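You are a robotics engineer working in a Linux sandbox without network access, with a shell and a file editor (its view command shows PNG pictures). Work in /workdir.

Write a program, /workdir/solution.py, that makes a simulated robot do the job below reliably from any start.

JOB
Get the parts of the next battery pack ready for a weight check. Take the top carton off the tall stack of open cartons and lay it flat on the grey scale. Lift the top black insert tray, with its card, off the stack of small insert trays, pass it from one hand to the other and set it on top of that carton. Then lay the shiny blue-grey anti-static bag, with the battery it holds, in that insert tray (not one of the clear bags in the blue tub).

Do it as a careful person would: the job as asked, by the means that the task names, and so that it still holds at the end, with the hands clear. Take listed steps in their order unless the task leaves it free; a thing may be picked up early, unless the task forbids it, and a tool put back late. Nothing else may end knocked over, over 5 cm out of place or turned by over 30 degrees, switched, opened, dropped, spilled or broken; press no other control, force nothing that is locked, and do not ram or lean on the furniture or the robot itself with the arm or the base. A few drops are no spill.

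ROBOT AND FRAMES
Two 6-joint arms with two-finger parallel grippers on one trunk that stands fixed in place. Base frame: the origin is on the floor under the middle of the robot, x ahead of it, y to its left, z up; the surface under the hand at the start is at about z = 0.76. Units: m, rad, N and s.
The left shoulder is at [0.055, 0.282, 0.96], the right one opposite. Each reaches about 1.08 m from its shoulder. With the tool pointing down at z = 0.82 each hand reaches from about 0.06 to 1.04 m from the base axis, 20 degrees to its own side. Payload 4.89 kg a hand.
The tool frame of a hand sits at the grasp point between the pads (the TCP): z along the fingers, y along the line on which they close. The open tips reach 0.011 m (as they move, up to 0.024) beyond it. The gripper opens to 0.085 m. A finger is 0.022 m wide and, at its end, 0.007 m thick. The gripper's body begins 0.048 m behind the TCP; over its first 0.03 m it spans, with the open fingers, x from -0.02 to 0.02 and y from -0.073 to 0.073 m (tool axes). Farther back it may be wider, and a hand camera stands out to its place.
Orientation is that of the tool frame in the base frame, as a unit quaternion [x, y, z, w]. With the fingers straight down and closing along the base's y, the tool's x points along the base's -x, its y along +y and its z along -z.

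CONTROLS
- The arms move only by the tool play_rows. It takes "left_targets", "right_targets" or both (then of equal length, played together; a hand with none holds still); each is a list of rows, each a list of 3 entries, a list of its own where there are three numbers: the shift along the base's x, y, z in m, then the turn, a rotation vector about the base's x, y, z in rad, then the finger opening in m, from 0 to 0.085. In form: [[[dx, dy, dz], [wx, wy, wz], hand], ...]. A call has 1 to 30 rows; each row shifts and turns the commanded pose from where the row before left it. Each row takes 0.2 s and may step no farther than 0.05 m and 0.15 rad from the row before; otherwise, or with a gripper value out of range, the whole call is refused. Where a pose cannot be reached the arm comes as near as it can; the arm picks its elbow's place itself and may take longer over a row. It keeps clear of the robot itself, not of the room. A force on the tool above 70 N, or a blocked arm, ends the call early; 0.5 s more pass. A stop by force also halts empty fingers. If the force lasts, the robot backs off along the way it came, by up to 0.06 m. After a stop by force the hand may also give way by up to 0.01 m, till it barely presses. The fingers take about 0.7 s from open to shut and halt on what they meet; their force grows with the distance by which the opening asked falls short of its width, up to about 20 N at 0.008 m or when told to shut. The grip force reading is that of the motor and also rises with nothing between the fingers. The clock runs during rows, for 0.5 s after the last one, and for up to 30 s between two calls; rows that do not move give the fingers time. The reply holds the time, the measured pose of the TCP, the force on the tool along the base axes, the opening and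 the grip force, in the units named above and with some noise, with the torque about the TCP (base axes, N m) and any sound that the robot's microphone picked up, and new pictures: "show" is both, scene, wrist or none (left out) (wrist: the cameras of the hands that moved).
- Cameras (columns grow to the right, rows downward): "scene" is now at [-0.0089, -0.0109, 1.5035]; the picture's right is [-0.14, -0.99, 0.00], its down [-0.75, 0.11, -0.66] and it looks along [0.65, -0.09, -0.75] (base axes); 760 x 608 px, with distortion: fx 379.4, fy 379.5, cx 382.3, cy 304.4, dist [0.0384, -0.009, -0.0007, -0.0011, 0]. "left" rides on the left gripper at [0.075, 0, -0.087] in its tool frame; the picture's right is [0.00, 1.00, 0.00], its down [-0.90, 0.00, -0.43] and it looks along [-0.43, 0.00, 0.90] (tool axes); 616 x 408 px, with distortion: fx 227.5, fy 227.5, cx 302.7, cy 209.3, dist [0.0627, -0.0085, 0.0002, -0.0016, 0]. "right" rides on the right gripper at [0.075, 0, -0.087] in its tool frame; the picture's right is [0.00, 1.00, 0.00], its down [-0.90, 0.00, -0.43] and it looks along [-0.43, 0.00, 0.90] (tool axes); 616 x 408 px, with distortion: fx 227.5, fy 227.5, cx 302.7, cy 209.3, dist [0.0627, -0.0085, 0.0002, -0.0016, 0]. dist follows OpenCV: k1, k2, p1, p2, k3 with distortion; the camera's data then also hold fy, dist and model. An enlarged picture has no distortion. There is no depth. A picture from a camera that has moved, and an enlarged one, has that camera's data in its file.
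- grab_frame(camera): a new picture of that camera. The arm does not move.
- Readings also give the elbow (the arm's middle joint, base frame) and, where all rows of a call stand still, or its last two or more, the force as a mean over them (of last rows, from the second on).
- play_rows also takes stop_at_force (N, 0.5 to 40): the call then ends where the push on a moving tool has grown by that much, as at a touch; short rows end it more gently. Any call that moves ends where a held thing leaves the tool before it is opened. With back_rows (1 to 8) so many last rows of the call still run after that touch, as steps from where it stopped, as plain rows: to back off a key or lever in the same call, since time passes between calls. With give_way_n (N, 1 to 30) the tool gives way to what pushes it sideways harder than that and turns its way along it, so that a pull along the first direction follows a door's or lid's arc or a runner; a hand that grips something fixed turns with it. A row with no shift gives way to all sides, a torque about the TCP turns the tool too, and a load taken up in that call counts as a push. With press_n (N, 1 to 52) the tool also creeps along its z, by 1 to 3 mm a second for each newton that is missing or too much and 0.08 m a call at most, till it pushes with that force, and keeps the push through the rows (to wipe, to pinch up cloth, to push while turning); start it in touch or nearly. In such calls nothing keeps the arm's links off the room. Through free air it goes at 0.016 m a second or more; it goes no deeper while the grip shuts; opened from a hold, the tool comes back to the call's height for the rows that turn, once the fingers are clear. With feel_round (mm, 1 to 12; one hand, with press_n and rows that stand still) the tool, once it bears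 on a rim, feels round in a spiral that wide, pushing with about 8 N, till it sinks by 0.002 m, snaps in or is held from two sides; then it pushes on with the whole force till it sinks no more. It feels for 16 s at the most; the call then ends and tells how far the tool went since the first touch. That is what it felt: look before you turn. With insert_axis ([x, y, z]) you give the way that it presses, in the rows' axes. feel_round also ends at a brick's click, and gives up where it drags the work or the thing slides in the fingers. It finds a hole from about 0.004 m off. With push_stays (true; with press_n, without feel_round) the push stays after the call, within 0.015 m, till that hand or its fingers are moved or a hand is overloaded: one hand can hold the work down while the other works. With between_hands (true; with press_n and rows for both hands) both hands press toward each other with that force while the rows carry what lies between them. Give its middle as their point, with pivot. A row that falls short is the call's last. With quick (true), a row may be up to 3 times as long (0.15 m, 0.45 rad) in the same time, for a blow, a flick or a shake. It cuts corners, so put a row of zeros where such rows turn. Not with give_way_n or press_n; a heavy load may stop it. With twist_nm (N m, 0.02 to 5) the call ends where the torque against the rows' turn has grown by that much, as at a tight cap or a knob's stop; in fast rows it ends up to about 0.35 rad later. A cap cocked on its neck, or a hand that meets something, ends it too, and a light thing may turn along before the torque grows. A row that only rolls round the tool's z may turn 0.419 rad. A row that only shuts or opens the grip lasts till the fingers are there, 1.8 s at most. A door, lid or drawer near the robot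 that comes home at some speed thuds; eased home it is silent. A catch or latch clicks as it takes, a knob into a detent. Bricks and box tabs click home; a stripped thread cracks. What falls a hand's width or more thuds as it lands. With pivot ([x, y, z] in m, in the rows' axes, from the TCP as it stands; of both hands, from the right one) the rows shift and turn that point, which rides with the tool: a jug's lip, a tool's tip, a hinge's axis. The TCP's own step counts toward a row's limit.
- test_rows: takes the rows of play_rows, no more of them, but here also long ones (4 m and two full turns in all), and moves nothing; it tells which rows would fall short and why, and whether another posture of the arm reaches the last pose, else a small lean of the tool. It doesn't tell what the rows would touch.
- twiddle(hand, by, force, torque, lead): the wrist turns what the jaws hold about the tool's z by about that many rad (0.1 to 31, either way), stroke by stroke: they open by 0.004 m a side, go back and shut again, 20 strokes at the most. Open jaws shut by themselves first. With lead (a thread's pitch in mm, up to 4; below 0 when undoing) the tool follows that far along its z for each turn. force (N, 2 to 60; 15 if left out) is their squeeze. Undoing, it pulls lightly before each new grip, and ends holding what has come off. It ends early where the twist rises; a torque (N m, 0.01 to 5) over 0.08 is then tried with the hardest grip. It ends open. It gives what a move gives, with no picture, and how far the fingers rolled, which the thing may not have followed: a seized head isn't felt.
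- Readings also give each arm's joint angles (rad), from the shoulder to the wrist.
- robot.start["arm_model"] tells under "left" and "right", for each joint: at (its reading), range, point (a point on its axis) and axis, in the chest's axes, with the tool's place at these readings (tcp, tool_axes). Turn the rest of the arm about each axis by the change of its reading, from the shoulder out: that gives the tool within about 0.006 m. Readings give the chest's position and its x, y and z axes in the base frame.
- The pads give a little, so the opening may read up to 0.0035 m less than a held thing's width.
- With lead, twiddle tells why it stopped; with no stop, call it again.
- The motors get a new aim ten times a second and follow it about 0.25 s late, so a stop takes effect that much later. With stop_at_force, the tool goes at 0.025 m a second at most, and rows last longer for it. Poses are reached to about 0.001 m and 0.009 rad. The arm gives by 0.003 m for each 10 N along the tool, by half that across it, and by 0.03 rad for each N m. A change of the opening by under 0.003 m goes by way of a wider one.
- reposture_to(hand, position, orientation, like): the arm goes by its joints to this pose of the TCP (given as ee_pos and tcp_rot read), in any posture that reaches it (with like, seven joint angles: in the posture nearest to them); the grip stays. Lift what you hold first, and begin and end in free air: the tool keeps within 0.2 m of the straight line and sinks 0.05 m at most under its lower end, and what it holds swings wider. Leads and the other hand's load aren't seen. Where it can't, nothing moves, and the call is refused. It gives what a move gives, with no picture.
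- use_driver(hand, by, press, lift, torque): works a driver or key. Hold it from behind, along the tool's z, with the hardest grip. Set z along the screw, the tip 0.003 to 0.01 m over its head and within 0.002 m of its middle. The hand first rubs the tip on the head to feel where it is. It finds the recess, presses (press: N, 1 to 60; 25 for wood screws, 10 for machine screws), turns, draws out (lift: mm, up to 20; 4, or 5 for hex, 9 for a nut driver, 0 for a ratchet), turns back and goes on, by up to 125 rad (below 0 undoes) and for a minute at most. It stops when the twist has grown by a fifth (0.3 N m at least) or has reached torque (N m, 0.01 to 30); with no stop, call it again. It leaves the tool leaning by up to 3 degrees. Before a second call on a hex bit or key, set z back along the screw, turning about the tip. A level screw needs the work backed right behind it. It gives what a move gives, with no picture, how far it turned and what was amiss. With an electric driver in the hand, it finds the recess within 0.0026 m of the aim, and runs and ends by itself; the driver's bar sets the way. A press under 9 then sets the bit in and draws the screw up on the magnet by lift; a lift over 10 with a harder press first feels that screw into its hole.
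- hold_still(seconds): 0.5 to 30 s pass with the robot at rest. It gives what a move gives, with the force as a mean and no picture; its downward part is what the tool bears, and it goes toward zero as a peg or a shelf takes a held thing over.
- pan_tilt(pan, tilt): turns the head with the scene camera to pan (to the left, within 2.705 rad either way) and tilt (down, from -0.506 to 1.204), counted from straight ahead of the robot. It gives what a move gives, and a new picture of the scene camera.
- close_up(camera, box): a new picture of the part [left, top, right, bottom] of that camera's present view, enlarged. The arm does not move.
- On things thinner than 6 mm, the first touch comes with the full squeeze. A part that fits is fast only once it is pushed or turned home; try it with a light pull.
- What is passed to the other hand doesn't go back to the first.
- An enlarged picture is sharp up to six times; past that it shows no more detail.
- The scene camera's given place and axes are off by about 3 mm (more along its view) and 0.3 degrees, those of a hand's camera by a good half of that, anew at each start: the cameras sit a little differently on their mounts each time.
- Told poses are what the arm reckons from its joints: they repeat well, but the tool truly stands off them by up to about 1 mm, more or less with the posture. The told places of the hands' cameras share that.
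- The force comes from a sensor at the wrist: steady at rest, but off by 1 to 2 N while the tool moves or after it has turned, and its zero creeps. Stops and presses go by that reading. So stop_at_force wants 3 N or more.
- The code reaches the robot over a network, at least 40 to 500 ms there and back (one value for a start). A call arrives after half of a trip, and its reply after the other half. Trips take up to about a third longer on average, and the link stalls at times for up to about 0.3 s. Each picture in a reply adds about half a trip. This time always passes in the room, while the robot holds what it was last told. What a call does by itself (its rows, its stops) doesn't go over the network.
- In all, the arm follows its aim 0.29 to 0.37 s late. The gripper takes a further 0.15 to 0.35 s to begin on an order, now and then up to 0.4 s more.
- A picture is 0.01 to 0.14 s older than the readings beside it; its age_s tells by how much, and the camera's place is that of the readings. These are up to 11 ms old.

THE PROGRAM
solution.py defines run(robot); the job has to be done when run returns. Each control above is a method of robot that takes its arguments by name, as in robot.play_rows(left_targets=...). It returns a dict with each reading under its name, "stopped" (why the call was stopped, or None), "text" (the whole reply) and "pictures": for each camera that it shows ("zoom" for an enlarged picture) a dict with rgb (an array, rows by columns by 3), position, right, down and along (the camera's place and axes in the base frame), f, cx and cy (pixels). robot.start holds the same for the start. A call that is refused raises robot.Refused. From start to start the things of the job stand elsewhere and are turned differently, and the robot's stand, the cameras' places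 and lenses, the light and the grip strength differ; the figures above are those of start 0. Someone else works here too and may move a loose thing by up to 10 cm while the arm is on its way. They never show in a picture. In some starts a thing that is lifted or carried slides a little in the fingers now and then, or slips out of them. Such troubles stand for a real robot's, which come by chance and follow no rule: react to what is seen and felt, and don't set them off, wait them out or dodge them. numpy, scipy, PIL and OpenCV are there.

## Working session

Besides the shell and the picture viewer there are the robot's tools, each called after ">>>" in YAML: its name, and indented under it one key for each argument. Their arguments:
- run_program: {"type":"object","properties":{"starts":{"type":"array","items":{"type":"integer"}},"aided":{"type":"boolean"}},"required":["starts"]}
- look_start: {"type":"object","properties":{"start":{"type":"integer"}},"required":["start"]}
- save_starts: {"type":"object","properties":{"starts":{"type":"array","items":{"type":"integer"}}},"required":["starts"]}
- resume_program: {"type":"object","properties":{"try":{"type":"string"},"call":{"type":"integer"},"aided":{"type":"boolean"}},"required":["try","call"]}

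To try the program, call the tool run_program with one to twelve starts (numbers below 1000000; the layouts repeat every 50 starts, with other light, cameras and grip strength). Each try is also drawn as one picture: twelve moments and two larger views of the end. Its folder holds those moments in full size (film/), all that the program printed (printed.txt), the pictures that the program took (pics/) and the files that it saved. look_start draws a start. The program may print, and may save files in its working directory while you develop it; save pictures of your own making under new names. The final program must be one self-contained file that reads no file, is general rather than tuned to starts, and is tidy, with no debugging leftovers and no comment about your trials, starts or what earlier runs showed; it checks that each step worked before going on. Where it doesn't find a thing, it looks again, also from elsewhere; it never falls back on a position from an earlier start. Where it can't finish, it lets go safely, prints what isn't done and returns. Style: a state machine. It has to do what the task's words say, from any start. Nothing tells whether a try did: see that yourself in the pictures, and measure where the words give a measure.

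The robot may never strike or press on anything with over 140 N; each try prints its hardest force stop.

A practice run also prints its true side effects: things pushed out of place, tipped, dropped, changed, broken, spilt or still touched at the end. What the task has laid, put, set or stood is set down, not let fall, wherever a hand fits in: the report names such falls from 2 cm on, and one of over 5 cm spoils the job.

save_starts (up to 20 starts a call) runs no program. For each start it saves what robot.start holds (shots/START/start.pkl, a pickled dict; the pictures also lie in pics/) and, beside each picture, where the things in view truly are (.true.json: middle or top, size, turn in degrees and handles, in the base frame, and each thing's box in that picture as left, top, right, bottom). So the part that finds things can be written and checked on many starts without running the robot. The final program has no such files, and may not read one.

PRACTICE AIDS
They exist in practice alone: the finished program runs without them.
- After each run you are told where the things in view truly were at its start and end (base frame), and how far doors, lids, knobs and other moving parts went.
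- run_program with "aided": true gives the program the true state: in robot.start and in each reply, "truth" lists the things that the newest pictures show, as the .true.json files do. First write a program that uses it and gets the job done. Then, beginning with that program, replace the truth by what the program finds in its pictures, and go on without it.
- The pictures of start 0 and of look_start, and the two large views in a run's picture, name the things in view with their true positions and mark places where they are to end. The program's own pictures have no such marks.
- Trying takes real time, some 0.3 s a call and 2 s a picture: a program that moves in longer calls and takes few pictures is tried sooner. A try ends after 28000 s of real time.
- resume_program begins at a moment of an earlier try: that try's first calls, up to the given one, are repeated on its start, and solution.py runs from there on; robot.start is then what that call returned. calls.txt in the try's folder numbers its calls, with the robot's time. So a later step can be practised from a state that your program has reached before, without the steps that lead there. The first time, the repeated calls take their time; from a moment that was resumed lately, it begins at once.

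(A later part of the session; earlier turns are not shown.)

>>> run_program:
  starts: [0,16]
  aided: true

```text
start 0: the program ran to its end; ended at 171 s after 100 calls; force stops 0; side effects: bagged battery was pushed out of place; picture: runs/012_start0/film.png
truly, at the start (base frame, m): battery carton middle [0.76, 0.302, 0.954], turned -90.0 degrees; check scale middle [0.391, -0.257, 0.769], turned 29.0 degrees; insert tray middle [0.877, -0.107, 0.807], turned -94.0 degrees; front filled anti-static bag middle [0.716, 0.031, 0.764]; insert top [0.877, -0.105, 0.803], turned -94.0 degrees; check scale tare button middle [0.467, -0.286, 0.779], slid to -0.0 (shut 0.0, open 0.002); phone battery middle [0.762, -0.389, 0.821], turned 142.0 degrees; phone battery middle [0.79, -0.37, 0.825], turned -134.0 degrees; short battery middle [0.799, -0.354, 0.821], turned -126.0 degrees; adhesive strip middle [0.741, -0.142, 0.762], its own corners [[0.714, -0.126, 0.762], [0.712, -0.156, 0.762], [0.768, -0.158, 0.762], [0.769, -0.128, 0.762]], 100% lying open; phone battery middle [0.763, -0.39, 0.816], turned 145.0 degrees; short battery middle [0.801, -0.355, 0.816], turned -126.0 degrees; phone battery middle [0.763, -0.391, 0.812], turned 146.0 degrees; battery carton middle [0.79, 0.325, 0.934], turned -88.0 degrees; short battery middle [0.795, -0.353, 0.807], turned -120.0 degrees; insert tray middle [0.753, -0.115, 0.767], turned -98.0 degrees
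truly, at the end (base frame, m): battery carton middle [0.377, -0.252, 0.788], turned -163.0 degrees; check scale middle [0.391, -0.257, 0.769], turned 29.0 degrees; insert tray middle [0.377, -0.253, 0.805], turned -73.0 degrees; front filled anti-static bag middle [0.373, -0.254, 0.811]; insert top [0.376, -0.251, 0.801], turned -73.0 degrees
truly, parts that move: check scale tare button slides from 0 (shut) to 2 (open) mm: -0 at the start, -0 to -0 on the way, -0 at the end; carton lid turns from 0 (shut) to 175 (open) degrees: 81.9 at the start, 81.9 to 83.6 on the way, 83.6 at the end; dust flap turns from 0 (shut) to 150 (open) degrees: 77.2 at the start, 77.2 to 77.2 on the way, 77.2 at the end; tuck tongue turns from -20 (shut) to 90 (open) degrees: 75.4 at the start, 75.4 to 75.4 on the way, 75.4 at the end; dust flap turns from 0 (shut) to 150 (open) degrees: 87.1 at the start, 87.1 to 87.1 on the way, 87.1 at the end; dust flap turns from 0 (shut) to 150 (open) degrees: 77.2 at the start, 77.2 to 77.3 on the way, 77.3 at the end; dust flap turns from 0 (shut) to 150 (open) degrees: 77.2 at the start, 77.2 to 77.2 on the way, 77.2 at the end; dust flap turns from 0 (shut) to 150 (open) degrees: 74.2 at the start, 74.2 to 74.2 on the way, 74.2 at the end

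start 16: the program ran to its end; ended at 210 s after 100 calls; force stops 0; side effects: bagged battery was pushed out of place; picture: runs/012_start16/film.png
truly, at the start (base frame, m): battery carton middle [0.76, 0.252, 0.954], turned -90.0 degrees; check scale middle [0.493, -0.317, 0.769], turned 1.0 degrees; insert tray middle [0.877, -0.157, 0.807], turned -94.0 degrees; front filled anti-static bag middle [0.716, -0.019, 0.764]; insert top [0.877, -0.155, 0.803], turned -94.0 degrees; battery carton middle [0.79, 0.275, 0.934], turned -88.0 degrees
truly, at the end (base frame, m): battery carton middle [0.466, -0.307, 0.788], turned -173.0 degrees; check scale middle [0.493, -0.317, 0.769], turned 1.0 degrees; insert tray middle [0.465, -0.307, 0.805], turned -83.0 degrees; front filled anti-static bag middle [0.465, -0.305, 0.812]; insert top [0.465, -0.305, 0.801], turned -83.0 degrees
truly, parts that move: check scale tare button slides from 0 (shut) to 2 (open) mm: -0 at the start, -0 to -0 on the way, -0 at the end; tuck tongue turns from -20 (shut) to 90 (open) degrees: 75.4 at the start, 75.4 to 75.4 on the way, 75.4 at the end; dust flap turns from 0 (shut) to 150 (open) degrees: 79 at the start, 79 to 90.6 on the way, 90.6 at the end; dust flap turns from 0 (shut) to 150 (open) degrees: 90.6 at the start, 90.6 to 90.6 on the way, 90.6 at the end; dust flap turns from 0 (shut) to 150 (open) degrees: 79 at the start, 79 to 79 on the way, 79 at the end; dust flap turns from 0 (shut) to 150 (open) degrees: 79.5 at the start, 79.5 to 79.5 on the way, 79.5 at the end; dust flap turns from 0 (shut) to 150 (open) degrees: 77.3 at the start, 77.3 to 77.3 on the way, 77.3 at the end; carton lid turns from 0 (shut) to 175 (open) degrees: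 82 at the start, 82 to 82.2 on the way, 82.2 at the end
```

```bash
cd /workdir; ls; ls runs | tail -20; cat src/a_head.py; cat src/b_arm.py
```

```text
e1.py
e2.py
e3.py
e4.py
e5.py
e6.py
e7.py
lib.py
mont.py
pics
runs
shots
solution.py
src
start0
tab.py
v
003_start0
004_start0
005_start0
006_start0
007_start1
007_start2
008_start21
008_start26
008_start28
009_start21
009_start26
009_start28
010_start21
010_start28
011_start21
011_start28
012_start0
012_start16
"""Gets the parts of a battery pack ready for a weight check.

The left hand takes the top carton by its overhanging end and lays it on the
scale. The right hand pinches the rim of the top insert tray and passes it to
the left hand, which sets it on the carton. The bag is then clamped across its
battery and laid in that tray. Every state checks its own result and names the
state that follows.
"""
import cv2
import numpy as np
from scipy.spatial.transform import Rotation

HANDS = ("left", "right")
UP = np.array([0.0, 0.0, 1.0])
BENCH = 0.76
WIDE = 0.085

# Length, width and height of the things (m).
CARTON = (0.198, 0.109, 0.0204)
SCALE = (0.160, 0.170, 0.018)
TRAY = (0.187, 0.100, 0.0135)
CARD = (0.072, 0.064)
BAG = (0.125, 0.075, 0.004)

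TARE_BUTTON = np.array([0.052, -0.062, 0.0])   # in the scale's frame
TRAY_RIM = 0.0455                              # from the tray's middle to that of a long rim
TRAY_DEPTH = 0.011                             # from the rim down to the tray's floor
HAND_CAMERA = np.array([0.075, 0.0, -0.087])   # in the tool's frame


# ------------------------------------------------------------------ geometry

def wrap(angle):
    return (angle + np.pi) % (2 * np.pi) - np.pi


def heading(angle):
    return np.array([np.cos(angle), np.sin(angle), 0.0])


def turn(rotvec):
    return Rotation.from_rotvec(rotvec).as_matrix()


class Pose:
    """A place and three axes. A thing's pose is the middle of its top face, x along its length."""

    def __init__(self, p, R=None):
        self.p = np.array(p, float)
        self.R = np.eye(3) if R is None else np.array(R, float)

    @staticmethod
    def flat(x, y, z, yaw):
        return Pose([x, y, z], turn(yaw * UP))

    @property
    def yaw(self):
        return float(np.arctan2(self.R[1, 0], self.R[0, 0]))

    @property
    def tilt(self):
        return float(np.arccos(np.clip(self.R[2, 2], -1, 1)))

    def at(self, local):
        return np.asarray(local, float) @ self.R.T + self.p

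    def local(self, points):
        return (np.asarray(points, float) - self.p) @ self.R

    def shifted(self, by):
        return Pose(self.p + by, self.R)

    def at_height(self, z):
        return Pose([self.p[0], self.p[1], z], self.R)

    def turned(self, rotvec, about=None):
        about = self.p if about is None else about
        R = turn(rotvec)
        return Pose(about + R @ (self.p - about), R @ self.R)

    def inverse(self):
        return Pose(-self.p @ self.R, self.R.T)

    def __mul__(self, other):
        return Pose(self.at(other.p), self.R @ other.R)

    def step_to(self, other):
        return other.p - self.p, Rotation.from_matrix(other.R @ self.R.T).as_rotvec()

    def apart(self, other):
        return float(np.linalg.norm((self.p - other.p)[:2]))


def tool(p, fingers, closing):
    """The tool's pose with its fingers and its line of closing along the given directions."""
    z = np.asarray(fingers, float) / np.linalg.norm(fingers)
    y = closing - z * (closing @ z)
    y = y / np.linalg.norm(y)
    return Pose(p, np.column_stack([np.cross(y, z), y, z]))


def tip_reach(opening):
    """How far the fingertips stand beyond the TCP."""
    return float(np.interp(opening, [0.0, 0.02, 0.04, 0.06, 0.075, WIDE],
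                           [0.0245, 0.0244, 0.0228, 0.0193, 0.0149, 0.0113]))


def box_distance(points, length, width, radius=0.0):
    """Signed distance of points from a rounded rectangle about the origin."""
    d = np.abs(np.asarray(points)[..., :2]) - [length / 2 - radius, width / 2 - radius]
    return np.linalg.norm(np.maximum(d, 0), axis=-1) + np.minimum(d.max(axis=-1), 0) - radius


def between(start, goal, count):
    shift, rotvec = start.step_to(goal)
    return [Pose(start.p + s * shift, turn(s * rotvec) @ start.R) for s in np.linspace(0, 1, count + 1)[1:]]


# ---------------------------------------------------------------------- arms

class Setback(Exception):
    """A step did not work and has to be tried anew."""


class Dropped(Setback):
    """What a hand held has left its fingers."""


class Arm:
    """Inverse kinematics of one arm, with the lengths taken from the robot's own model."""

    def __init__(self, hand, model, chest):
        points, axis = np.array(model["point"]), np.array(model["axis"][1])
        links = np.diff(points[[0, 3, 4, 5, 6]], axis=0)
        sideways = links @ axis
        self.side = 1 if hand == "left" else -1
        self.base = chest + points[0]
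        self.offset = sideways.sum()
        self.upper, self.fore, _, self.wrist = np.linalg.norm(links - np.outer(sideways, axis), axis=1)
        self.wrist = float(abs(links[3] @ model["axis"][5]))
        self.tool = float(abs((np.array(model["tcp"]) - points[5]) @ model["axis"][6]))
        self.limits = np.array(model["range"])

    def outward(self, point):
        d = point - self.base
        return heading(np.arctan2(d[1], d[0]))

    def solve(self, pose, flip=1, spare=0.008):
        """Joint angles and the places of the wrist's two ends, or None out of reach.

        With flip -1 the wrist is turned over, which keeps it above a hand that points outward.
        """
        z = pose.R[:, 2]
        centre = pose.p - self.tool * z
        w = centre - self.base
        if np.hypot(w[0], w[1]) < abs(self.offset) + 0.03:
            return None
        radial = np.sqrt(w[0] ** 2 + w[1] ** 2 - self.offset ** 2)
        pan = np.arctan2(w[1], w[0]) - np.arctan2(self.offset, radial)
        out, across = heading(pan), heading(pan + np.pi / 2)
        pitch = np.arctan2(-flip * z @ out, -flip * z[2])
        link = np.cos(pitch) * out - np.sin(pitch) * UP
        r, v = radial - self.wrist * np.cos(pitch), w[2] + self.wrist * np.sin(pitch)
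        if not 0.15 < np.hypot(r, v) < self.upper + self.fore - spare:
            return None
        elbow = np.arccos((r * r + v * v - self.upper ** 2 - self.fore ** 2) / (2 * self.upper * self.fore))
        lift = np.arctan2(r, v) - np.arctan2(self.fore * np.sin(elbow), self.upper + self.fore * np.cos(elbow))
        joints = np.array([
            -self.side * pan, lift, 0.0, elbow, wrap(lift + elbow - pitch - 1.8) + 1.8,
            np.arctan2(flip * np.hypot(z @ out, z[2]), -self.side * z @ across),
            -self.side * np.arctan2(np.cross(-link, pose.R[:, 0]) @ z, -link @ pose.R[:, 0])])
        room = np.delete(np.minimum(joints - self.limits[:, 0], self.limits[:, 1] - joints), 2)
        if room.min() < 0.06:
            return None
        return joints, np.array([centre, centre - self.wrist * link - self.offset * across])

    def follows(self, poses, flip=1, spare=0.008):
        """Whether the arm goes through the poses in one posture."""
        before = None
        for pose in poses[:1] + [q for a, b in zip(poses, poses[1:]) for q in between(a, b, 6)]:
            solved = self.solve(pose, flip, spare)
            if solved is None or (before is not None and np.abs(solved[0] - before).max() > 1.2):
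                return False
            before = solved[0]
        return True


class Body:
    """Moves the hands to poses and keeps track of what they were last told."""

    def __init__(self, robot):
        self.robot = robot
        self.reading = robot.start
        chest = np.array(robot.start["chest position"])
        self.arm = {h: Arm(h, robot.start["arm_model"][h], chest) for h in HANDS}
        self.pose = {h: self.measured(h) for h in HANDS}
        self.opening = {h: float(np.clip(self.width(h), 0, WIDE)) for h in HANDS}

    def measured(self, hand):
        return Pose(self.reading[hand + "_ee_pos"], Rotation.from_quat(self.reading[hand + "_tcp_rot"]).as_matrix())

    def width(self, hand):
        return self.reading[hand + "_grip_width"]

    def squeeze(self, hand):
        return self.reading[hand + "_grip_force"]

    def flip(self, hand):
        return 1 if self.reading[hand + "_joint angles"][5] > 0 else -1

    def play(self, hand, steps, **options):
        """Plays (pose, opening) steps, one a row; gives the reason for a stop, if there was one."""
        for first in range(0, len(steps), 30):
            rows = []
            for pose, opening in steps[first:first + 30]:
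                shift, rotvec = self.pose[hand].step_to(pose)
                rows.append([shift.tolist(), rotvec.tolist(), float(opening)])
                self.pose[hand], self.opening[hand] = pose, opening
            self.reading = self.robot.play_rows(**{hand + "_targets": rows}, **options)
            stopped = self.reading["stopped"]
            shift, rotvec = self.pose[hand].step_to(self.measured(hand))
            if not stopped and (np.linalg.norm(shift) > 0.015 or np.linalg.norm(rotvec) > 0.1):
                stopped = "the hand fell short of its pose"
            if stopped:
                self.reading = self.robot.hold_still(seconds=0.5)
                self.pose = {h: self.measured(h) for h in HANDS}
                return stopped
        return None

    def move(self, hand, *goals, opening=None, step=0.04, wait=0):
        """Goes through the goals on straight lines, easing in and out of each."""
        opening = self.opening[hand] if opening is None else opening
        poses, start = [], self.pose[hand]
        for goal in goals:
            shift, rotvec = start.step_to(goal)
            size = max(np.linalg.norm(shift) / step, np.linalg.norm(rotvec) / min(0.14, 5 * step))
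            if size > 1e-3:
                count = int(np.ceil(size)) + (2 if size > 1 else 0)
                speeds = np.minimum(1.0, np.minimum(np.arange(1, count + 1), np.arange(count, 0, -1)) / 3)
                for s in np.cumsum(speeds) / speeds.sum():
                    poses.append(Pose(start.p + s * shift, turn(s * rotvec) @ start.R))
            start = goal
        poses += [start] * wait
        stopped = self.play(hand, [(pose, opening) for pose in poses])
        if stopped:
            raise (Dropped if "left the tool" in stopped else Setback)(stopped)

    def grip(self, hand, opening):
        self.move(hand, opening=opening, wait=3)
        return self.width(hand)

    def touch_down(self, hand, depth):
        """Lowers the hand till it touches; gives the fingertips' height there, or None."""
        poses = between(self.pose[hand], self.pose[hand].shifted(-depth * UP), min(30, int(depth / 0.0008)))
        stopped = self.play(hand, [(pose, self.opening[hand]) for pose in poses], stop_at_force=3)
        return self.pose[hand].at([0, 0, tip_reach(self.opening[hand])])[2] if stopped else None

    def travel(self, hand, goal, flip=1, opening=None, clear=1.02):
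        """Takes an empty hand to the goal by way of a clear height, in the given posture."""
        arm, start = self.arm[hand], self.pose[hand]
        if arm.solve(goal, flip) is None:
            raise Setback("a pose is out of the %s hand's reach" % hand)
        way = [self.raised(hand, start, clear, self.flip(hand)), self.raised(hand, goal, clear, flip), goal]
        if flip == self.flip(hand) and arm.follows(way, flip, spare=0.002):
            self.move(hand, *way, opening=opening, step=0.045)
            return
        self.move(hand, way[0], opening=opening)
        self.reading = self.robot.reposture_to(
            hand=hand, position=way[1].p.tolist(), orientation=Rotation.from_matrix(way[1].R).as_quat().tolist(),
            like=arm.solve(way[1], flip)[0].tolist())
        self.reading = self.robot.hold_still(seconds=0.5)
        self.pose[hand] = self.measured(hand)
        if self.pose[hand].apart(way[1]) > 0.02:
            raise Setback("the %s arm did not change its posture" % hand)
        self.move(hand, goal, opening=opening, wait=1)

    def raised(self, hand, pose, height, flip):
        """The pose lifted to the height, or as near to it as the arm reaches."""
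        for z in np.arange(height, pose.p[2], -0.02):
            if self.arm[hand].solve(pose.at_height(z), flip) is not None:
                return pose.at_height(z)
        return pose

    def park(self, hand):
        """Takes a hand to its own side, out of the head's view of the bench."""
        side = self.arm[hand].side
        place = tool([0.40, 0.58 * side, 1.10], -UP, heading(np.pi / 2))
        if self.pose[hand].apart(place) > 0.02 or self.flip(hand) < 0:
            self.travel(hand, place, clear=1.10)
```

```bash
cd /workdir; cat src/d_plan.py; cat src/proto.py
```

```text
# ------------------------------------------------------------------ planning

CARTON_BITE = 0.021      # how far the fingers reach over the carton's end
CARTON_SLOPE = 0.26      # the carton's slope as it first meets the scale
RIM_SPOT = 0.060         # from the middle of a long rim to where a hand pinches it


def carton_grip(carton):
    """The level hand that holds the carton's closed end by its thickness."""
    p = carton.at([CARTON_BITE - CARTON[0] / 2 - tip_reach(CARTON[2]), 0, -CARTON[2] / 2])
    return tool(p, carton.R[:, 0], -carton.R[:, 2])


def carton_seats(scale, finger_room):
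    """Poses of the carton on the scale, one for each heading: clear of the button, as central as may be."""
    along, across = np.meshgrid(np.arange(-0.044, 0.021, 0.002), np.arange(-0.04, 0.041, 0.002))
    shifts = np.column_stack([along.ravel(), across.ravel(), np.zeros(along.size)])
    for skew in np.radians(np.arange(0, 360, 5)):
        R = turn(skew * UP)
        button = TARE_BUTTON @ R - shifts
        fits = box_distance(button - [0.018, 0, 0], CARTON[0] + 0.036, CARTON[1]) > 0.017
        for side in (-0.012, 0.012) if finger_room else ():
            finger = (shifts + [0.021 - CARTON[0] / 2, side, 0]) @ R.T
            fits &= box_distance(finger, SCALE[0], SCALE[1], 0.016) > 0
        if fits.any():
            shift = min(shifts[fits], key=np.linalg.norm)
            yield scale * Pose(R @ shift + CARTON[2] * UP, R)


def sloped_on(scale, seat):
    """The carton with its held end raised, turned about the scale's far edge."""
    xs, ys = np.meshgrid(np.arange(0, CARTON[0] / 2 + 0.02, 0.002), np.linspace(-0.5, 0.5, 9) * CARTON[1])
    under = np.column_stack([xs.ravel(), ys.ravel(), np.zeros(xs.size)])
    borne = box_distance(scale.local(seat.at(under)), SCALE[0], SCALE[1], 0.016) < 0
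    edge = seat.at([under[borne, 0].max(), 0, -CARTON[2]])
    return seat.turned(CARTON_SLOPE * seat.R[:, 1], edge).shifted(0.002 * UP)


def rim_grip(tray, along, side, lean=0.0, depth=TRAY_DEPTH - 0.0015):
    """The hand that pinches a long rim of the tray, with its camera toward the nearer end."""
    end = np.sign(along) * tray.R[:, 0]
    fingers = -np.cos(lean) * tray.R[:, 2] - np.sin(lean) * end
    tips = tray.at([along, side * TRAY_RIM, 0.011 * np.sin(lean) - depth])
    return tool(tips - tip_reach(0.0) * fingers, fingers, np.cross(fingers, end))


def view_from_above(arm, thing, height, offset):
    """A pose that puts the hand's camera over a thing, offset along the thing's x; None out of reach."""
    upright = tool([0, 0, 0], -UP, -heading(thing.yaw + np.pi / 2))
    camera = thing.p + offset * heading(thing.yaw) + height * UP
    out = arm.outward(thing.p)
    for lean in np.arange(0, 0.61, 0.1):
        R = turn(lean * np.cross(out, UP)) @ upright.R
        pose = Pose(camera - 0.1 * lean * out - R @ HAND_CAMERA, R)
        if arm.solve(pose, spare=0.015) is not None:
            return pose
    return None


import pickle, builtins
def log(*a):
    with open('log.txt','a') as f: builtins.print(*a,file=f)
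class Spy:
    def __init__(s,r):
        s.r=r;s.start=r.start;s.Refused=r.Refused;s.n=0;s.T={};s.note(r.start);s.tag='';s.k=0
    def note(s,rep):
        new={}
        for t in rep.get('truth') or []:
            k={'battery carton':'carton','check scale':'scale','insert tray':'tray','front filled anti-static bag':'bag'}.get(t['name'])
            if k and k not in new:new[k]=t
        for k,t in new.items():
            d=lambda t:(t['centre'],t.get('yaw'),t.get('tilt'))
            if k not in s.T or d(s.T[k])!=d(t):log('      ',k,*d(t))
            s.T[k]=t
    def __getattr__(s,name):
        def call(**kw):
            rep=getattr(s.r,name)(**kw);s.n+=1
            if name in('play_rows','reposture_to'):
                h=kw.get('hand') or ('left' if 'left_targets' in kw else 'right')
                log(s.n,rep['clock'],h[0],rep[h+'_ee_pos'],'F',rep[h+'_wrist_force'],'w',rep[h+'_grip_width'],rep[h+'_grip_force'],'STOP '+rep['stopped'] if rep['stopped'] else '')
            if name=='test_rows':log({k:v for k,v in rep.items() if k not in('pictures','truth')})
            s.note(rep)
            for c,p in (rep.get('pictures') or {}).items():
                q=dict(p);q['png']=cv2.imencode('.png',q.pop('rgb'))[1]
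                s.k+=1
                pickle.dump(dict(pic=q,truth=rep.get('truth'),rep={k:v for k,v in rep.items() if k not in('pictures','truth','text')},cam=kw.get('camera',c)),open('%02d_%s_%s.pkl'%(s.k,s.tag,c),'wb'))
            return rep
        return call
    def pose(s,k):
        t=s.T[k]
        if k=='bag':
            c=np.array(t['corners']);e=max([c[0]-c[3]+c[1]-c[2],c[0]-c[1]+c[3]-c[2]],key=np.linalg.norm);e=e*np.sign(e[0])
            return Pose.flat(*c.mean(0)[:2],.764,np.arctan2(e[1],e[0]))
        return Pose.flat(*t['centre'][:2],t['centre'][2]+t['size'][2]/2,np.radians(t['yaw']+(90 if k=='carton' else 0)))
def run(robot):
    r=Spy(robot);b=Body(r)
    def pic(cam,tag):
        r.tag=tag;return r.grab_frame(camera=cam)['pictures'][cam]
    def zoom(P,half,tag):
        r.tag=tag;d=P-sc['position'];z=d@sc['along'];u=sc['cx']+sc['f']*(d@sc['right'])/z;v=sc['cy']+sc['f']*(d@sc['down'])/z
        a=half*sc['f']/z;r.close_up(camera='scene',box=[int(u-a),int(v-.8*a),int(u+a),int(v+.8*a)])
    def stage(f):
        for i in range(3):
            try:log('==',f.__name__);f();return True
            except Setback as e:
                log('SETBACK',e);pic('scene','drop')
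                if f.__name__=='carton' and r.T['carton']['centre'][2]<.9:return False
    def carton():
        c=r.pose('carton');g=carton_grip(c)
        look=g.turned(.5*c.R[:,1]).shifted(-.05*c.R[:,0]+.10*UP+.03*c.R[:,1])
        b.travel('left',look,flip=-1,opening=WIDE);pic('left','cartonlook')
        c=r.pose('carton');g=carton_grip(c).shifted(.001*UP)
        b.move('left',g.shifted(-.05*c.R[:,0]));pic('left','cartonside')
        b.grip('left',.045)
        b.move('left',g,step=.015);b.grip('left',0);pic('left','cartongrip')
        held=g.inverse()*c
        b.move('left',g.shifted(.025*UP),step=.01)
        aside=g.shifted(.025*UP-.16*c.R[:,1]-.04*c.R[:,0])
        b.move('left',aside,step=.03);pic('left','cartonheld')
        for k in range(3):
            s=r.pose('scale');opts=[]
            for seat in carton_seats(s,True):
                low=sloped_on(s,seat)*held.inverse();sol=b.arm['left'].solve(low,-1,.02)
                if sol is None or sol[1][:,0].min()<.12 or sol[1][:,0].max()>c.p[0]-.19:continue
                if not b.arm['left'].follows([b.pose['left'],low.shifted(.06*UP),low,low.turned(.25*seat.R[:,1])],-1):continue
                opts.append((seat.apart(s)+.01*abs(wrap(seat.yaw+1.0))+.1*max(0,.25-sol[1][:,0].min()),seat,low))
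            opts.sort(key=lambda o:o[0]);_,seat,low=opts[0]
            log('seat',np.degrees(seat.yaw).round(),s.local(seat.p).round(3),b.arm['left'].solve(low,-1)[1].round(2).tolist())
            sh,rv=b.pose['left'].step_to(low)
            r.test_rows(left_targets=[[sh.tolist(),rv.tolist(),0.],[[-.25,0,0],[0,0,0],0.]])
            b.move('left',low.shifted(.06*UP),step=.03);pic('left','scalehover')
            if r.pose('scale').apart(s)<.003:break
        b.move('left',low,step=.012)
        pad=low.at([0,CARTON[2]/2,tip_reach(CARTON[2])])
        for w in(.04,.06,.075,.085):
            b.move('left',low.shifted(low.R[:,2]*.5*(tip_reach(.02)-tip_reach(w))),opening=w,wait=1)
        now=b.pose['left'];lip=now.at([0,WIDE/2,tip_reach(WIDE)-.015])
        end=now.turned(.23*seat.R[:,1],lip).shifted((s.p[2]-.003-lip[2])*UP)
        b.move('left',end,step=.008);pic('left','cartondown')
        back=end.shifted(-.035*seat.R[:,0])
        b.move('left',back,step=.012);b.move('left',back.shifted(.10*UP));pic('left','cartonlaid')
        b.move('left',tool([.48,.15,1.1],[.6,-.4,-.6],-UP))
        b.park('left');zoom(s.p,.2,'cartononscale')
    def tray():
        t=r.pose('tray')
        if np.sin(t.yaw)>0:t=t.turned(np.pi*UP)
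        b.travel('right',view_from_above(b.arm['right'],t,.2,.05),opening=WIDE,clear=.97);pic('right','traylook')
        g=rim_grip(t,RIM_SPOT,-1)
        b.move('right',g.shifted(.04*UP),opening=.024);b.move('right',g.shifted(.006*UP),step=.012)
        log('touch',b.touch_down('right',.016))
        b.move('right',b.pose['right'].shifted(.0015*UP));b.grip('right',0);pic('right','traygrip')
        g=b.pose['right'];held=g.inverse()*t
        b.move('right',g.at_height(.86),step=.01)
        s=r.pose('scale');H=max([Pose.flat(x,y,.825,-np.pi/2) for x in(.42,.55) for y in(-.25,-.02)],key=s.apart)
        b.move('right',(H*held.inverse()).at_height(.86),H*held.inverse(),step=.025);pic('right','trayheld')
        gl=rim_grip(H,-RIM_SPOT,-1)
        b.travel('left',gl.shifted([.03,.03,.07]),opening=WIDE);pic('left','traypass');zoom(H.p,.16,'traypass')
        b.move('left',gl.shifted([0,0,.03]));pic('left','traypass2');pic('right','trayheld2')
        dz=(r.pose('tray').p[2]-H.p[2])*2
        b.grip('left',.026)
        b.move('left',gl.shifted((dz-.001)*UP),step=.008);b.grip('left',0)
        b.grip('right',.026);b.move('right',b.pose['right'].shifted(.03*UP),step=.01);b.move('right',b.pose['right'].shifted([0,-.08,.05]));b.park('right')
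        pic('left','trayleft');held=b.pose['left'].inverse()*r.pose('tray')
        for k in range(3):
            c=r.pose('carton');seat=c.shifted(TRAY[2]*UP);low=seat*held.inverse()
            b.move('left',b.pose['left'].at_height(.87),low.shifted(.06*UP+.085*c.R[:,1]-.03*c.R[:,0]),step=.025);pic('left','trayhover')
            if r.pose('carton').apart(c)<.003:break
        b.move('left',low.shifted(.025*UP),low.shifted(.002*UP),step=.015);pic('left','traydown');b.grip('left',.022)
        b.move('left',low.shifted(.05*UP),step=.015);b.park('left');zoom(c.p,.2,'trayoncarton')
    def bag():
        t=r.pose('tray')
        if np.cos(t.yaw)>0:t=t.turned(np.pi*UP)
        b.travel('right',view_from_above(b.arm['right'],t,.2,.05),opening=WIDE,clear=.95);pic('right','traylaid')
        for k in range(3):
            g=r.pose('bag').turned(np.pi*UP)
            b.travel('right',view_from_above(b.arm['right'],g,.18,.05),opening=WIDE,clear=.93);pic('right','baglook')
            G=tool(g.at([.02,0,0]),-UP,-g.R[:,1]).at_height(.772)
            b.move('right',G.shifted(.025*UP));pic('right','bagnear')
            if r.pose('bag').apart(g)<.003:break
        b.move('right',G,step=.008)
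        for w in(.074,.066,.056,.046,.032):
            P=G.at_height(BENCH+tip_reach(max(w,.04))-.0015)
            b.play('right',[(b.pose['right'],w)]+[(q,w) for q in between(b.pose['right'],P,2)])
        pic('right','baggrip')
        if b.width('right')<.035:b.grip('right',WIDE);raise Setback('bag not clamped')
        b.move('right',P.at_height(.86),step=.015)
        low=tool(t.at([.02,0,0]),-UP,-t.R[:,1]).shifted((.0228-TRAY_DEPTH+.003)*UP)
        b.move('right',low.shifted(.07*UP-.08*t.R[:,0]),step=.025);pic('right','baghover')
        b.move('right',low.shifted(.03*UP),low,step=.015);b.grip('right',.06)
        b.move('right',low.shifted(.012*UP),step=.006);b.move('right',low.shifted(.05*UP),opening=.08,step=.01)
        b.move('right',view_from_above(b.arm['right'],t,.2,.05));pic('right','baglaid');b.park('right');zoom(t.p,.2,'done')
    b.park('left');b.park('right');r.tag='survey'
    sc=r.pan_tilt(pan=-.1,tilt=.85)['pictures']['scene']
    for k in('carton','scale','tray'):zoom(r.pose(k).p,.22,k)
    stage(carton) and stage(tray) and stage(bag)
    for h in HANDS:
        try:b.park(h);b.move(h,tool(b.pose[h].p+[0,0,.3],[1,0,.9],heading(np.pi/2)))
        except Exception as e:log(e)
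    robot.pan_tilt(pan=2.5,tilt=-.4)
```

```bash
cd /workdir; cut -c1-330 runs/012_start0/log.txt | head -150; ls runs/012_start0
```

```text
       carton [0.76, 0.302, 0.954] -90.0 0
       scale [0.391, -0.257, 0.769] 29.0 0
       tray [0.877, -0.107, 0.807] -94.0 0
       bag [0.716, 0.031, 0.764] None None
1 2.7 l [0.3998, 0.5803, 1.1004] F [0.1, 0.1, 0.2] w 0.0852 0.2 
2 5.8 r [0.4001, -0.58, 1.1] F [-1.1, 0.6, -0.1] w 0.0852 0.0 
== carton
7 11.6 l [0.6078, 0.3317, 1.0541] F [-2.0, 3.6, -4.7] w 0.0852 0.0 
9 13.8 l [0.6074, 0.3324, 1.0532] F [-2.3, 3.2, -5.0] w 0.0852 0.1 
11 15.9 l [0.6076, 0.3025, 0.955] F [-2.1, 4.2, -5.5] w 0.0852 0.0 
13 17.9 l [0.6074, 0.3026, 0.9545] F [-2.2, 4.1, -5.6] w 0.0452 0.0 
14 19.9 l [0.6571, 0.3025, 0.9543] F [-2.3, 3.6, -5.7] w 0.0452 0.0 
15 22.0 l [0.6571, 0.3025, 0.9544] F [-2.2, 3.7, -5.8] w 0.0204 19.8 
17 23.8 l [0.6572, 0.3026, 0.9797] F [-2.1, 3.6, -6.0] w 0.0204 19.5 
       carton [0.76, 0.302, 0.98] -90.0 0
18 26.1 l [0.6177, 0.1422, 0.9795] F [-1.7, 4.4, -5.9] w 0.0204 19.8 
       carton [0.721, 0.142, 0.979] -90.0 1
seat -71.0 [-0.008  0.012  0.02 ] [[0.27, 0.06, 0.91], [0.38, 0.14, 1.0]]
{'stopped': None, 'text': "left hand would fall short: row 2 (row 2: the arm would meet the robot's body; short by 0.105 m and 0.0 rad; no clear posture reaches the last pose from here; it does with the tool turned by [0.157, 0.105, -0.175] rad about the base axes)", 'left hand would fall short': "row 2 (row 2: the arm would mee
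21 30.2 l [0.3481, -0.1629, 0.9043] F [1.7, 4.2, -3.8] w 0.0204 20.1 
       carton [0.378, -0.259, 0.878] -163.0 15
23 32.4 l [0.3484, -0.1626, 0.8441] F [1.1, 3.4, -3.1] w 0.0204 20.1 
       carton [0.378, -0.258, 0.818] -163.0 15
24 34.3 l [0.3496, -0.1637, 0.8442] F [1.5, 3.5, -3.4] w 0.0404 0.0 
       carton [0.378, -0.257, 0.811] -163.0 13
25 35.5 l [0.349, -0.1646, 0.843] F [1.3, 3.7, -3.4] w 0.0604 0.1 
       carton [0.377, -0.254, 0.806] -162.0 10
26 37.2 l [0.3501, -0.1666, 0.8432] F [1.5, 3.8, -3.3] w 0.0756 0.1 
       carton [0.376, -0.252, 0.803] -163.0 8
27 38.4 l [0.3509, -0.169, 0.842] F [1.2, 3.5, -3.6] w 0.0852 0.0 
       carton [0.376, -0.251, 0.8] -163.0 7
28 40.7 l [0.3536, -0.1775, 0.8111] F [1.0, 3.2, -2.8] w 0.0852 0.1 
       carton [0.377, -0.252, 0.788] -163.0 0
30 42.5 l [0.3422, -0.1439, 0.8107] F [1.0, 2.7, -3.1] w 0.0852 0.1 
31 44.2 l [0.3423, -0.1437, 0.9105] F [0.7, 3.0, -3.2] w 0.0852 0.1 
33 47.4 l [0.4805, 0.1501, 1.0999] F [-0.9, 2.9, -4.1] w 0.0852 0.1 
34 51.4 l [0.3997, 0.5802, 1.1001] F [0.4, -0.2, -0.4] w 0.0852 0.0 
36 53.6 l [0.4008, 0.5801, 1.1002] F [0.4, -0.4, -0.6] w 0.0852 0.2 
== tray
38 58.2 r [0.8767, -0.0819, 0.9314] F [-3.9, -3.4, -6.7] w 0.0852 0.0 
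40 60.1 r [0.827, -0.1638, 0.8693] F [-3.2, -2.7, -6.1] w 0.0236 0.0 
41 61.8 r [0.8272, -0.1638, 0.8348] F [-3.5, -3.0, -6.0] w 0.0236 0.1 
42 65.3 r [0.8273, -0.1635, 0.8269] F [-0.5, 0.0, 1.5] w 0.0236 0.5 STOP stopped in row 15 (right hand): the force on the tool changed by as much as was asked; the commanded pose now lies on the row's line, as far along as the tool got
touch 0.8028200481799465
44 67.3 r [0.8273, -0.1636, 0.8278] F [-0.2, 0.7, -0.1] w 0.0236 0.1 
45 69.0 r [0.8273, -0.1636, 0.8278] F [-0.4, 0.9, -0.2] w 0.0048 17.8 
47 71.0 r [0.8271, -0.1634, 0.8597] F [0.5, 0.6, -1.2] w 0.0048 17.2 
       tray [0.877, -0.107, 0.839] -94.0 0
48 75.1 r [0.5037, -0.0788, 0.8395] F [0.3, -0.4, -0.3] w 0.0048 17.8 
       tray [0.549, -0.019, 0.816] -90.0 3
50 79.8 l [0.5337, 0.0701, 0.9098] F [1.8, -1.4, 2.1] w 0.0852 0.1 
53 81.5 l [0.5035, 0.0401, 0.8701] F [2.0, -1.2, 2.8] w 0.0852 0.0 
56 84.0 l [0.5037, 0.0403, 0.8702] F [2.2, -1.4, 2.5] w 0.026 0.1 
57 86.1 l [0.504, 0.04, 0.8344] F [2.0, -1.3, 2.2] w 0.026 0.2 
58 88.0 l [0.5037, 0.04, 0.8343] F [0.9, -1.4, 2.1] w 0.0048 18.1 
       tray [0.55, -0.019, 0.816] -90.0 3
59 89.7 r [0.5038, -0.0788, 0.8395] F [0.1, 0.3, -0.7] w 0.026 0.0 
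60 91.7 r [0.5034, -0.0792, 0.8694] F [-0.6, -0.3, -1.0] w 0.026 0.1 
61 93.4 r [0.504, -0.1599, 0.9191] F [-0.3, -0.3, -1.3] w 0.026 0.0 
62 98.3 r [0.3991, -0.5797, 1.0992] F [3.0, 2.3, 6.5] w 0.026 0.0 
64 102.3 l [0.3876, -0.1549, 0.8831] F [2.2, -0.7, 1.8] w 0.0048 17.8 
       tray [0.449, -0.198, 0.865] -73.0 3
66 105.7 l [0.3149, -0.2086, 0.8265] F [1.0, 0.1, 5.6] w 0.0048 17.8 
       carton [0.377, -0.252, 0.791] -163.0 2
       tray [0.376, -0.252, 0.808] -73.0 2
68 107.9 l [0.3149, -0.2086, 0.8265] F [1.6, -1.0, 1.9] w 0.022 0.2 
       carton [0.377, -0.252, 0.788] -163.0 0
       tray [0.377, -0.253, 0.805] -73.0 0
69 109.9 l [0.3146, -0.2083, 0.8726] F [1.6, -1.2, 1.3] w 0.022 0.1 
70 116.2 l [0.3999, 0.5799, 1.0997] F [0.2, -0.6, 0.1] w 0.022 0.0 
== bag
72 119.6 r [0.3836, -0.2763, 0.9249] F [5.8, 4.4, 11.6] w 0.0852 0.0 
74 124.0 r [0.7423, 0.0334, 0.8569] F [2.4, 2.4, 5.6] w 0.0852 0.1 
76 125.6 r [0.697, 0.0294, 0.7962] F [3.3, 3.1, 5.8] w 0.0852 0.0 
78 127.7 r [0.6974, 0.0291, 0.7714] F [2.9, 2.5, 6.1] w 0.0852 0.0 
79 129.6 r [0.6975, 0.0299, 0.7745] F [2.6, 3.9, 9.1] w 0.076 3.0 
       bag [0.716, 0.032, 0.764] None None
80 131.3 r [0.6978, 0.029, 0.7772] F [1.2, 2.3, 9.8] w 0.0676 3.5 
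       bag [0.717, 0.032, 0.768] None None
81 133.0 r [0.6977, 0.0293, 0.78] F [4.4, 1.6, 8.1] w 0.0572 2.5 
       bag [0.717, 0.031, 0.77] None None
82 134.9 r [0.6979, 0.0284, 0.7818] F [4.3, 2.9, 8.4] w 0.0464 2.4 
       bag [0.717, 0.029, 0.772] None None
83 137.0 r [0.6979, 0.029, 0.7828] F [2.4, 1.9, 9.5] w 0.0384 14.5 
       bag [0.716, 0.03, 0.773] None None
85 139.5 r [0.6975, 0.0288, 0.8589] F [3.0, 3.5, 4.3] w 0.0384 14.8 
       bag [0.716, 0.03, 0.849] None None
86 144.4 r [0.3937, -0.3108, 0.8953] F [5.7, 4.9, 11.3] w 0.0384 14.7 
       bag [0.396, -0.329, 0.886] None None
88 147.8 r [0.3699, -0.2344, 0.8256] F [5.6, 5.4, 11.4] w 0.0384 14.4 
       bag [0.373, -0.253, 0.816] None None
89 149.5 r [0.3699, -0.2344, 0.8256] F [5.4, 5.4, 11.5] w 0.0604 0.1 
       bag [0.373, -0.254, 0.812] None None
90 151.2 r [0.37, -0.2344, 0.8372] F [6.1, 5.1, 11.6] w 0.0604 0.0 
       bag [0.373, -0.254, 0.811] None None
91 153.1 r [0.3698, -0.2342, 0.8752] F [5.8, 5.0, 11.2] w 0.0804 0.0 
92 154.7 r [0.383, -0.2774, 0.9229] F [5.5, 5.6, 11.6] w 0.0804 0.1 
94 159.1 r [0.399, -0.5803, 1.0988] F [2.8, 2.6, 6.2] w 0.0804 0.0 
96 162.5 l [0.4001, 0.5807, 1.3024] F [-3.2, 0.7, -2.8] w 0.022 0.0 
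the hand fell short of its pose
98 166.9 r [0.3993, -0.5809, 1.3009] F [-2.4, 3.0, 4.5] w 0.0804 0.0 
the hand fell short of its pose
01_survey_scene.pkl
02_carton_zoom.pkl
03_scale_zoom.pkl
04_tray_zoom.pkl
05_cartonlook_left.pkl
06_cartonside_left.pkl
07_cartongrip_left.pkl
08_cartonheld_left.pkl
09_scalehover_left.pkl
10_cartondown_left.pkl
11_cartonlaid_left.pkl
12_cartononscale_zoom.pkl
13_traylook_right.pkl
14_traygrip_right.pkl
15_trayheld_right.pkl
16_traypass_left.pkl
17_traypass_zoom.pkl
18_traypass2_left.pkl
19_trayheld2_right.pkl
20_trayleft_left.pkl
21_trayhover_left.pkl
22_traydown_left.pkl
23_trayoncarton_zoom.pkl
24_traylaid_right.pkl
25_baglook_right.pkl
26_bagnear_right.pkl
27_baggrip_right.pkl
28_baghover_right.pkl
29_baglaid_right.pkl
30_done_zoom.pkl
calls.txt
film
film.png
log.txt
pics
printed.txt
solution.py
```

```bash
cd /workdir; cat mont.py; cat > pk.py <<'E'
import sys,pickle,cv2,numpy as np,glob
def load(f):
    d=pickle.load(open(f,'rb'));d['pic']['rgb']=cv2.imdecode(d['pic']['png'],1);return d
def montage(ims,cols,w,out,labels=None):
    h=max(int(im.shape[0]*w/im.shape[1]) for im in ims)
    rows=(len(ims)+cols-1)//cols;M=np.zeros((rows*h,cols*w,3),np.uint8)
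    for i,im in enumerate(ims):
        if im.ndim==2: im=np.dstack([im]*3)
        hh=int(im.shape[0]*w/im.shape[1]);r=cv2.resize(np.clip(im,0,255).astype(np.uint8),(w,hh),interpolation=cv2.INTER_AREA if w<im.shape[1] else cv2.INTER_CUBIC)
        if labels:cv2.putText(r,labels[i],(4,14),0,.45,(255,255,0),1,cv2.LINE_AA)
        M[i//cols*h:i//cols*h+hh,i%cols*w:(i%cols+1)*w]=r
    cv2.imwrite(out,M[...,::-1])
if __name__=='__main__':
    fs=sys.argv[3:]
    montage([load(f)['pic']['rgb'] for f in fs],int(sys.argv[1]),int(sys.argv[2]),'v/m.png',[f.split('runs/')[-1][:-4] for f in fs])
E
python3 pk.py 4 480 runs/012_start0/0[1-9]*.pkl runs/012_start0/1[0-2]*.pkl; cp v/m.png v/m1.png;  python3 pk.py 4 480 runs/012_start0/1[3-9]*.pkl runs/012_start0/2*.pkl runs/012_start0/3*.pkl
```

```text
import cv2,sys,numpy as np
# mont.py out cols width files...
out,cols,w=sys.argv[1],int(sys.argv[2]),int(sys.argv[3])
ims=[cv2.imread(f) for f in sys.argv[4:]]
ims=[cv2.resize(i,(w,int(i.shape[0]*w/i.shape[1])),interpolation=cv2.INTER_AREA if w<i.shape[1] else cv2.INTER_CUBIC) for i in ims]
h=max(i.shape[0] for i in ims)
ims=[cv2.copyMakeBorder(i,0,h-i.shape[0],0,0,cv2.BORDER_CONSTANT) for i in ims]
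while len(ims)%cols: ims.append(np.zeros_like(ims[0]))
cv2.imwrite(out,np.vstack([np.hstack(ims[i:i+cols]) for i in range(0,len(ims),cols)]))
```

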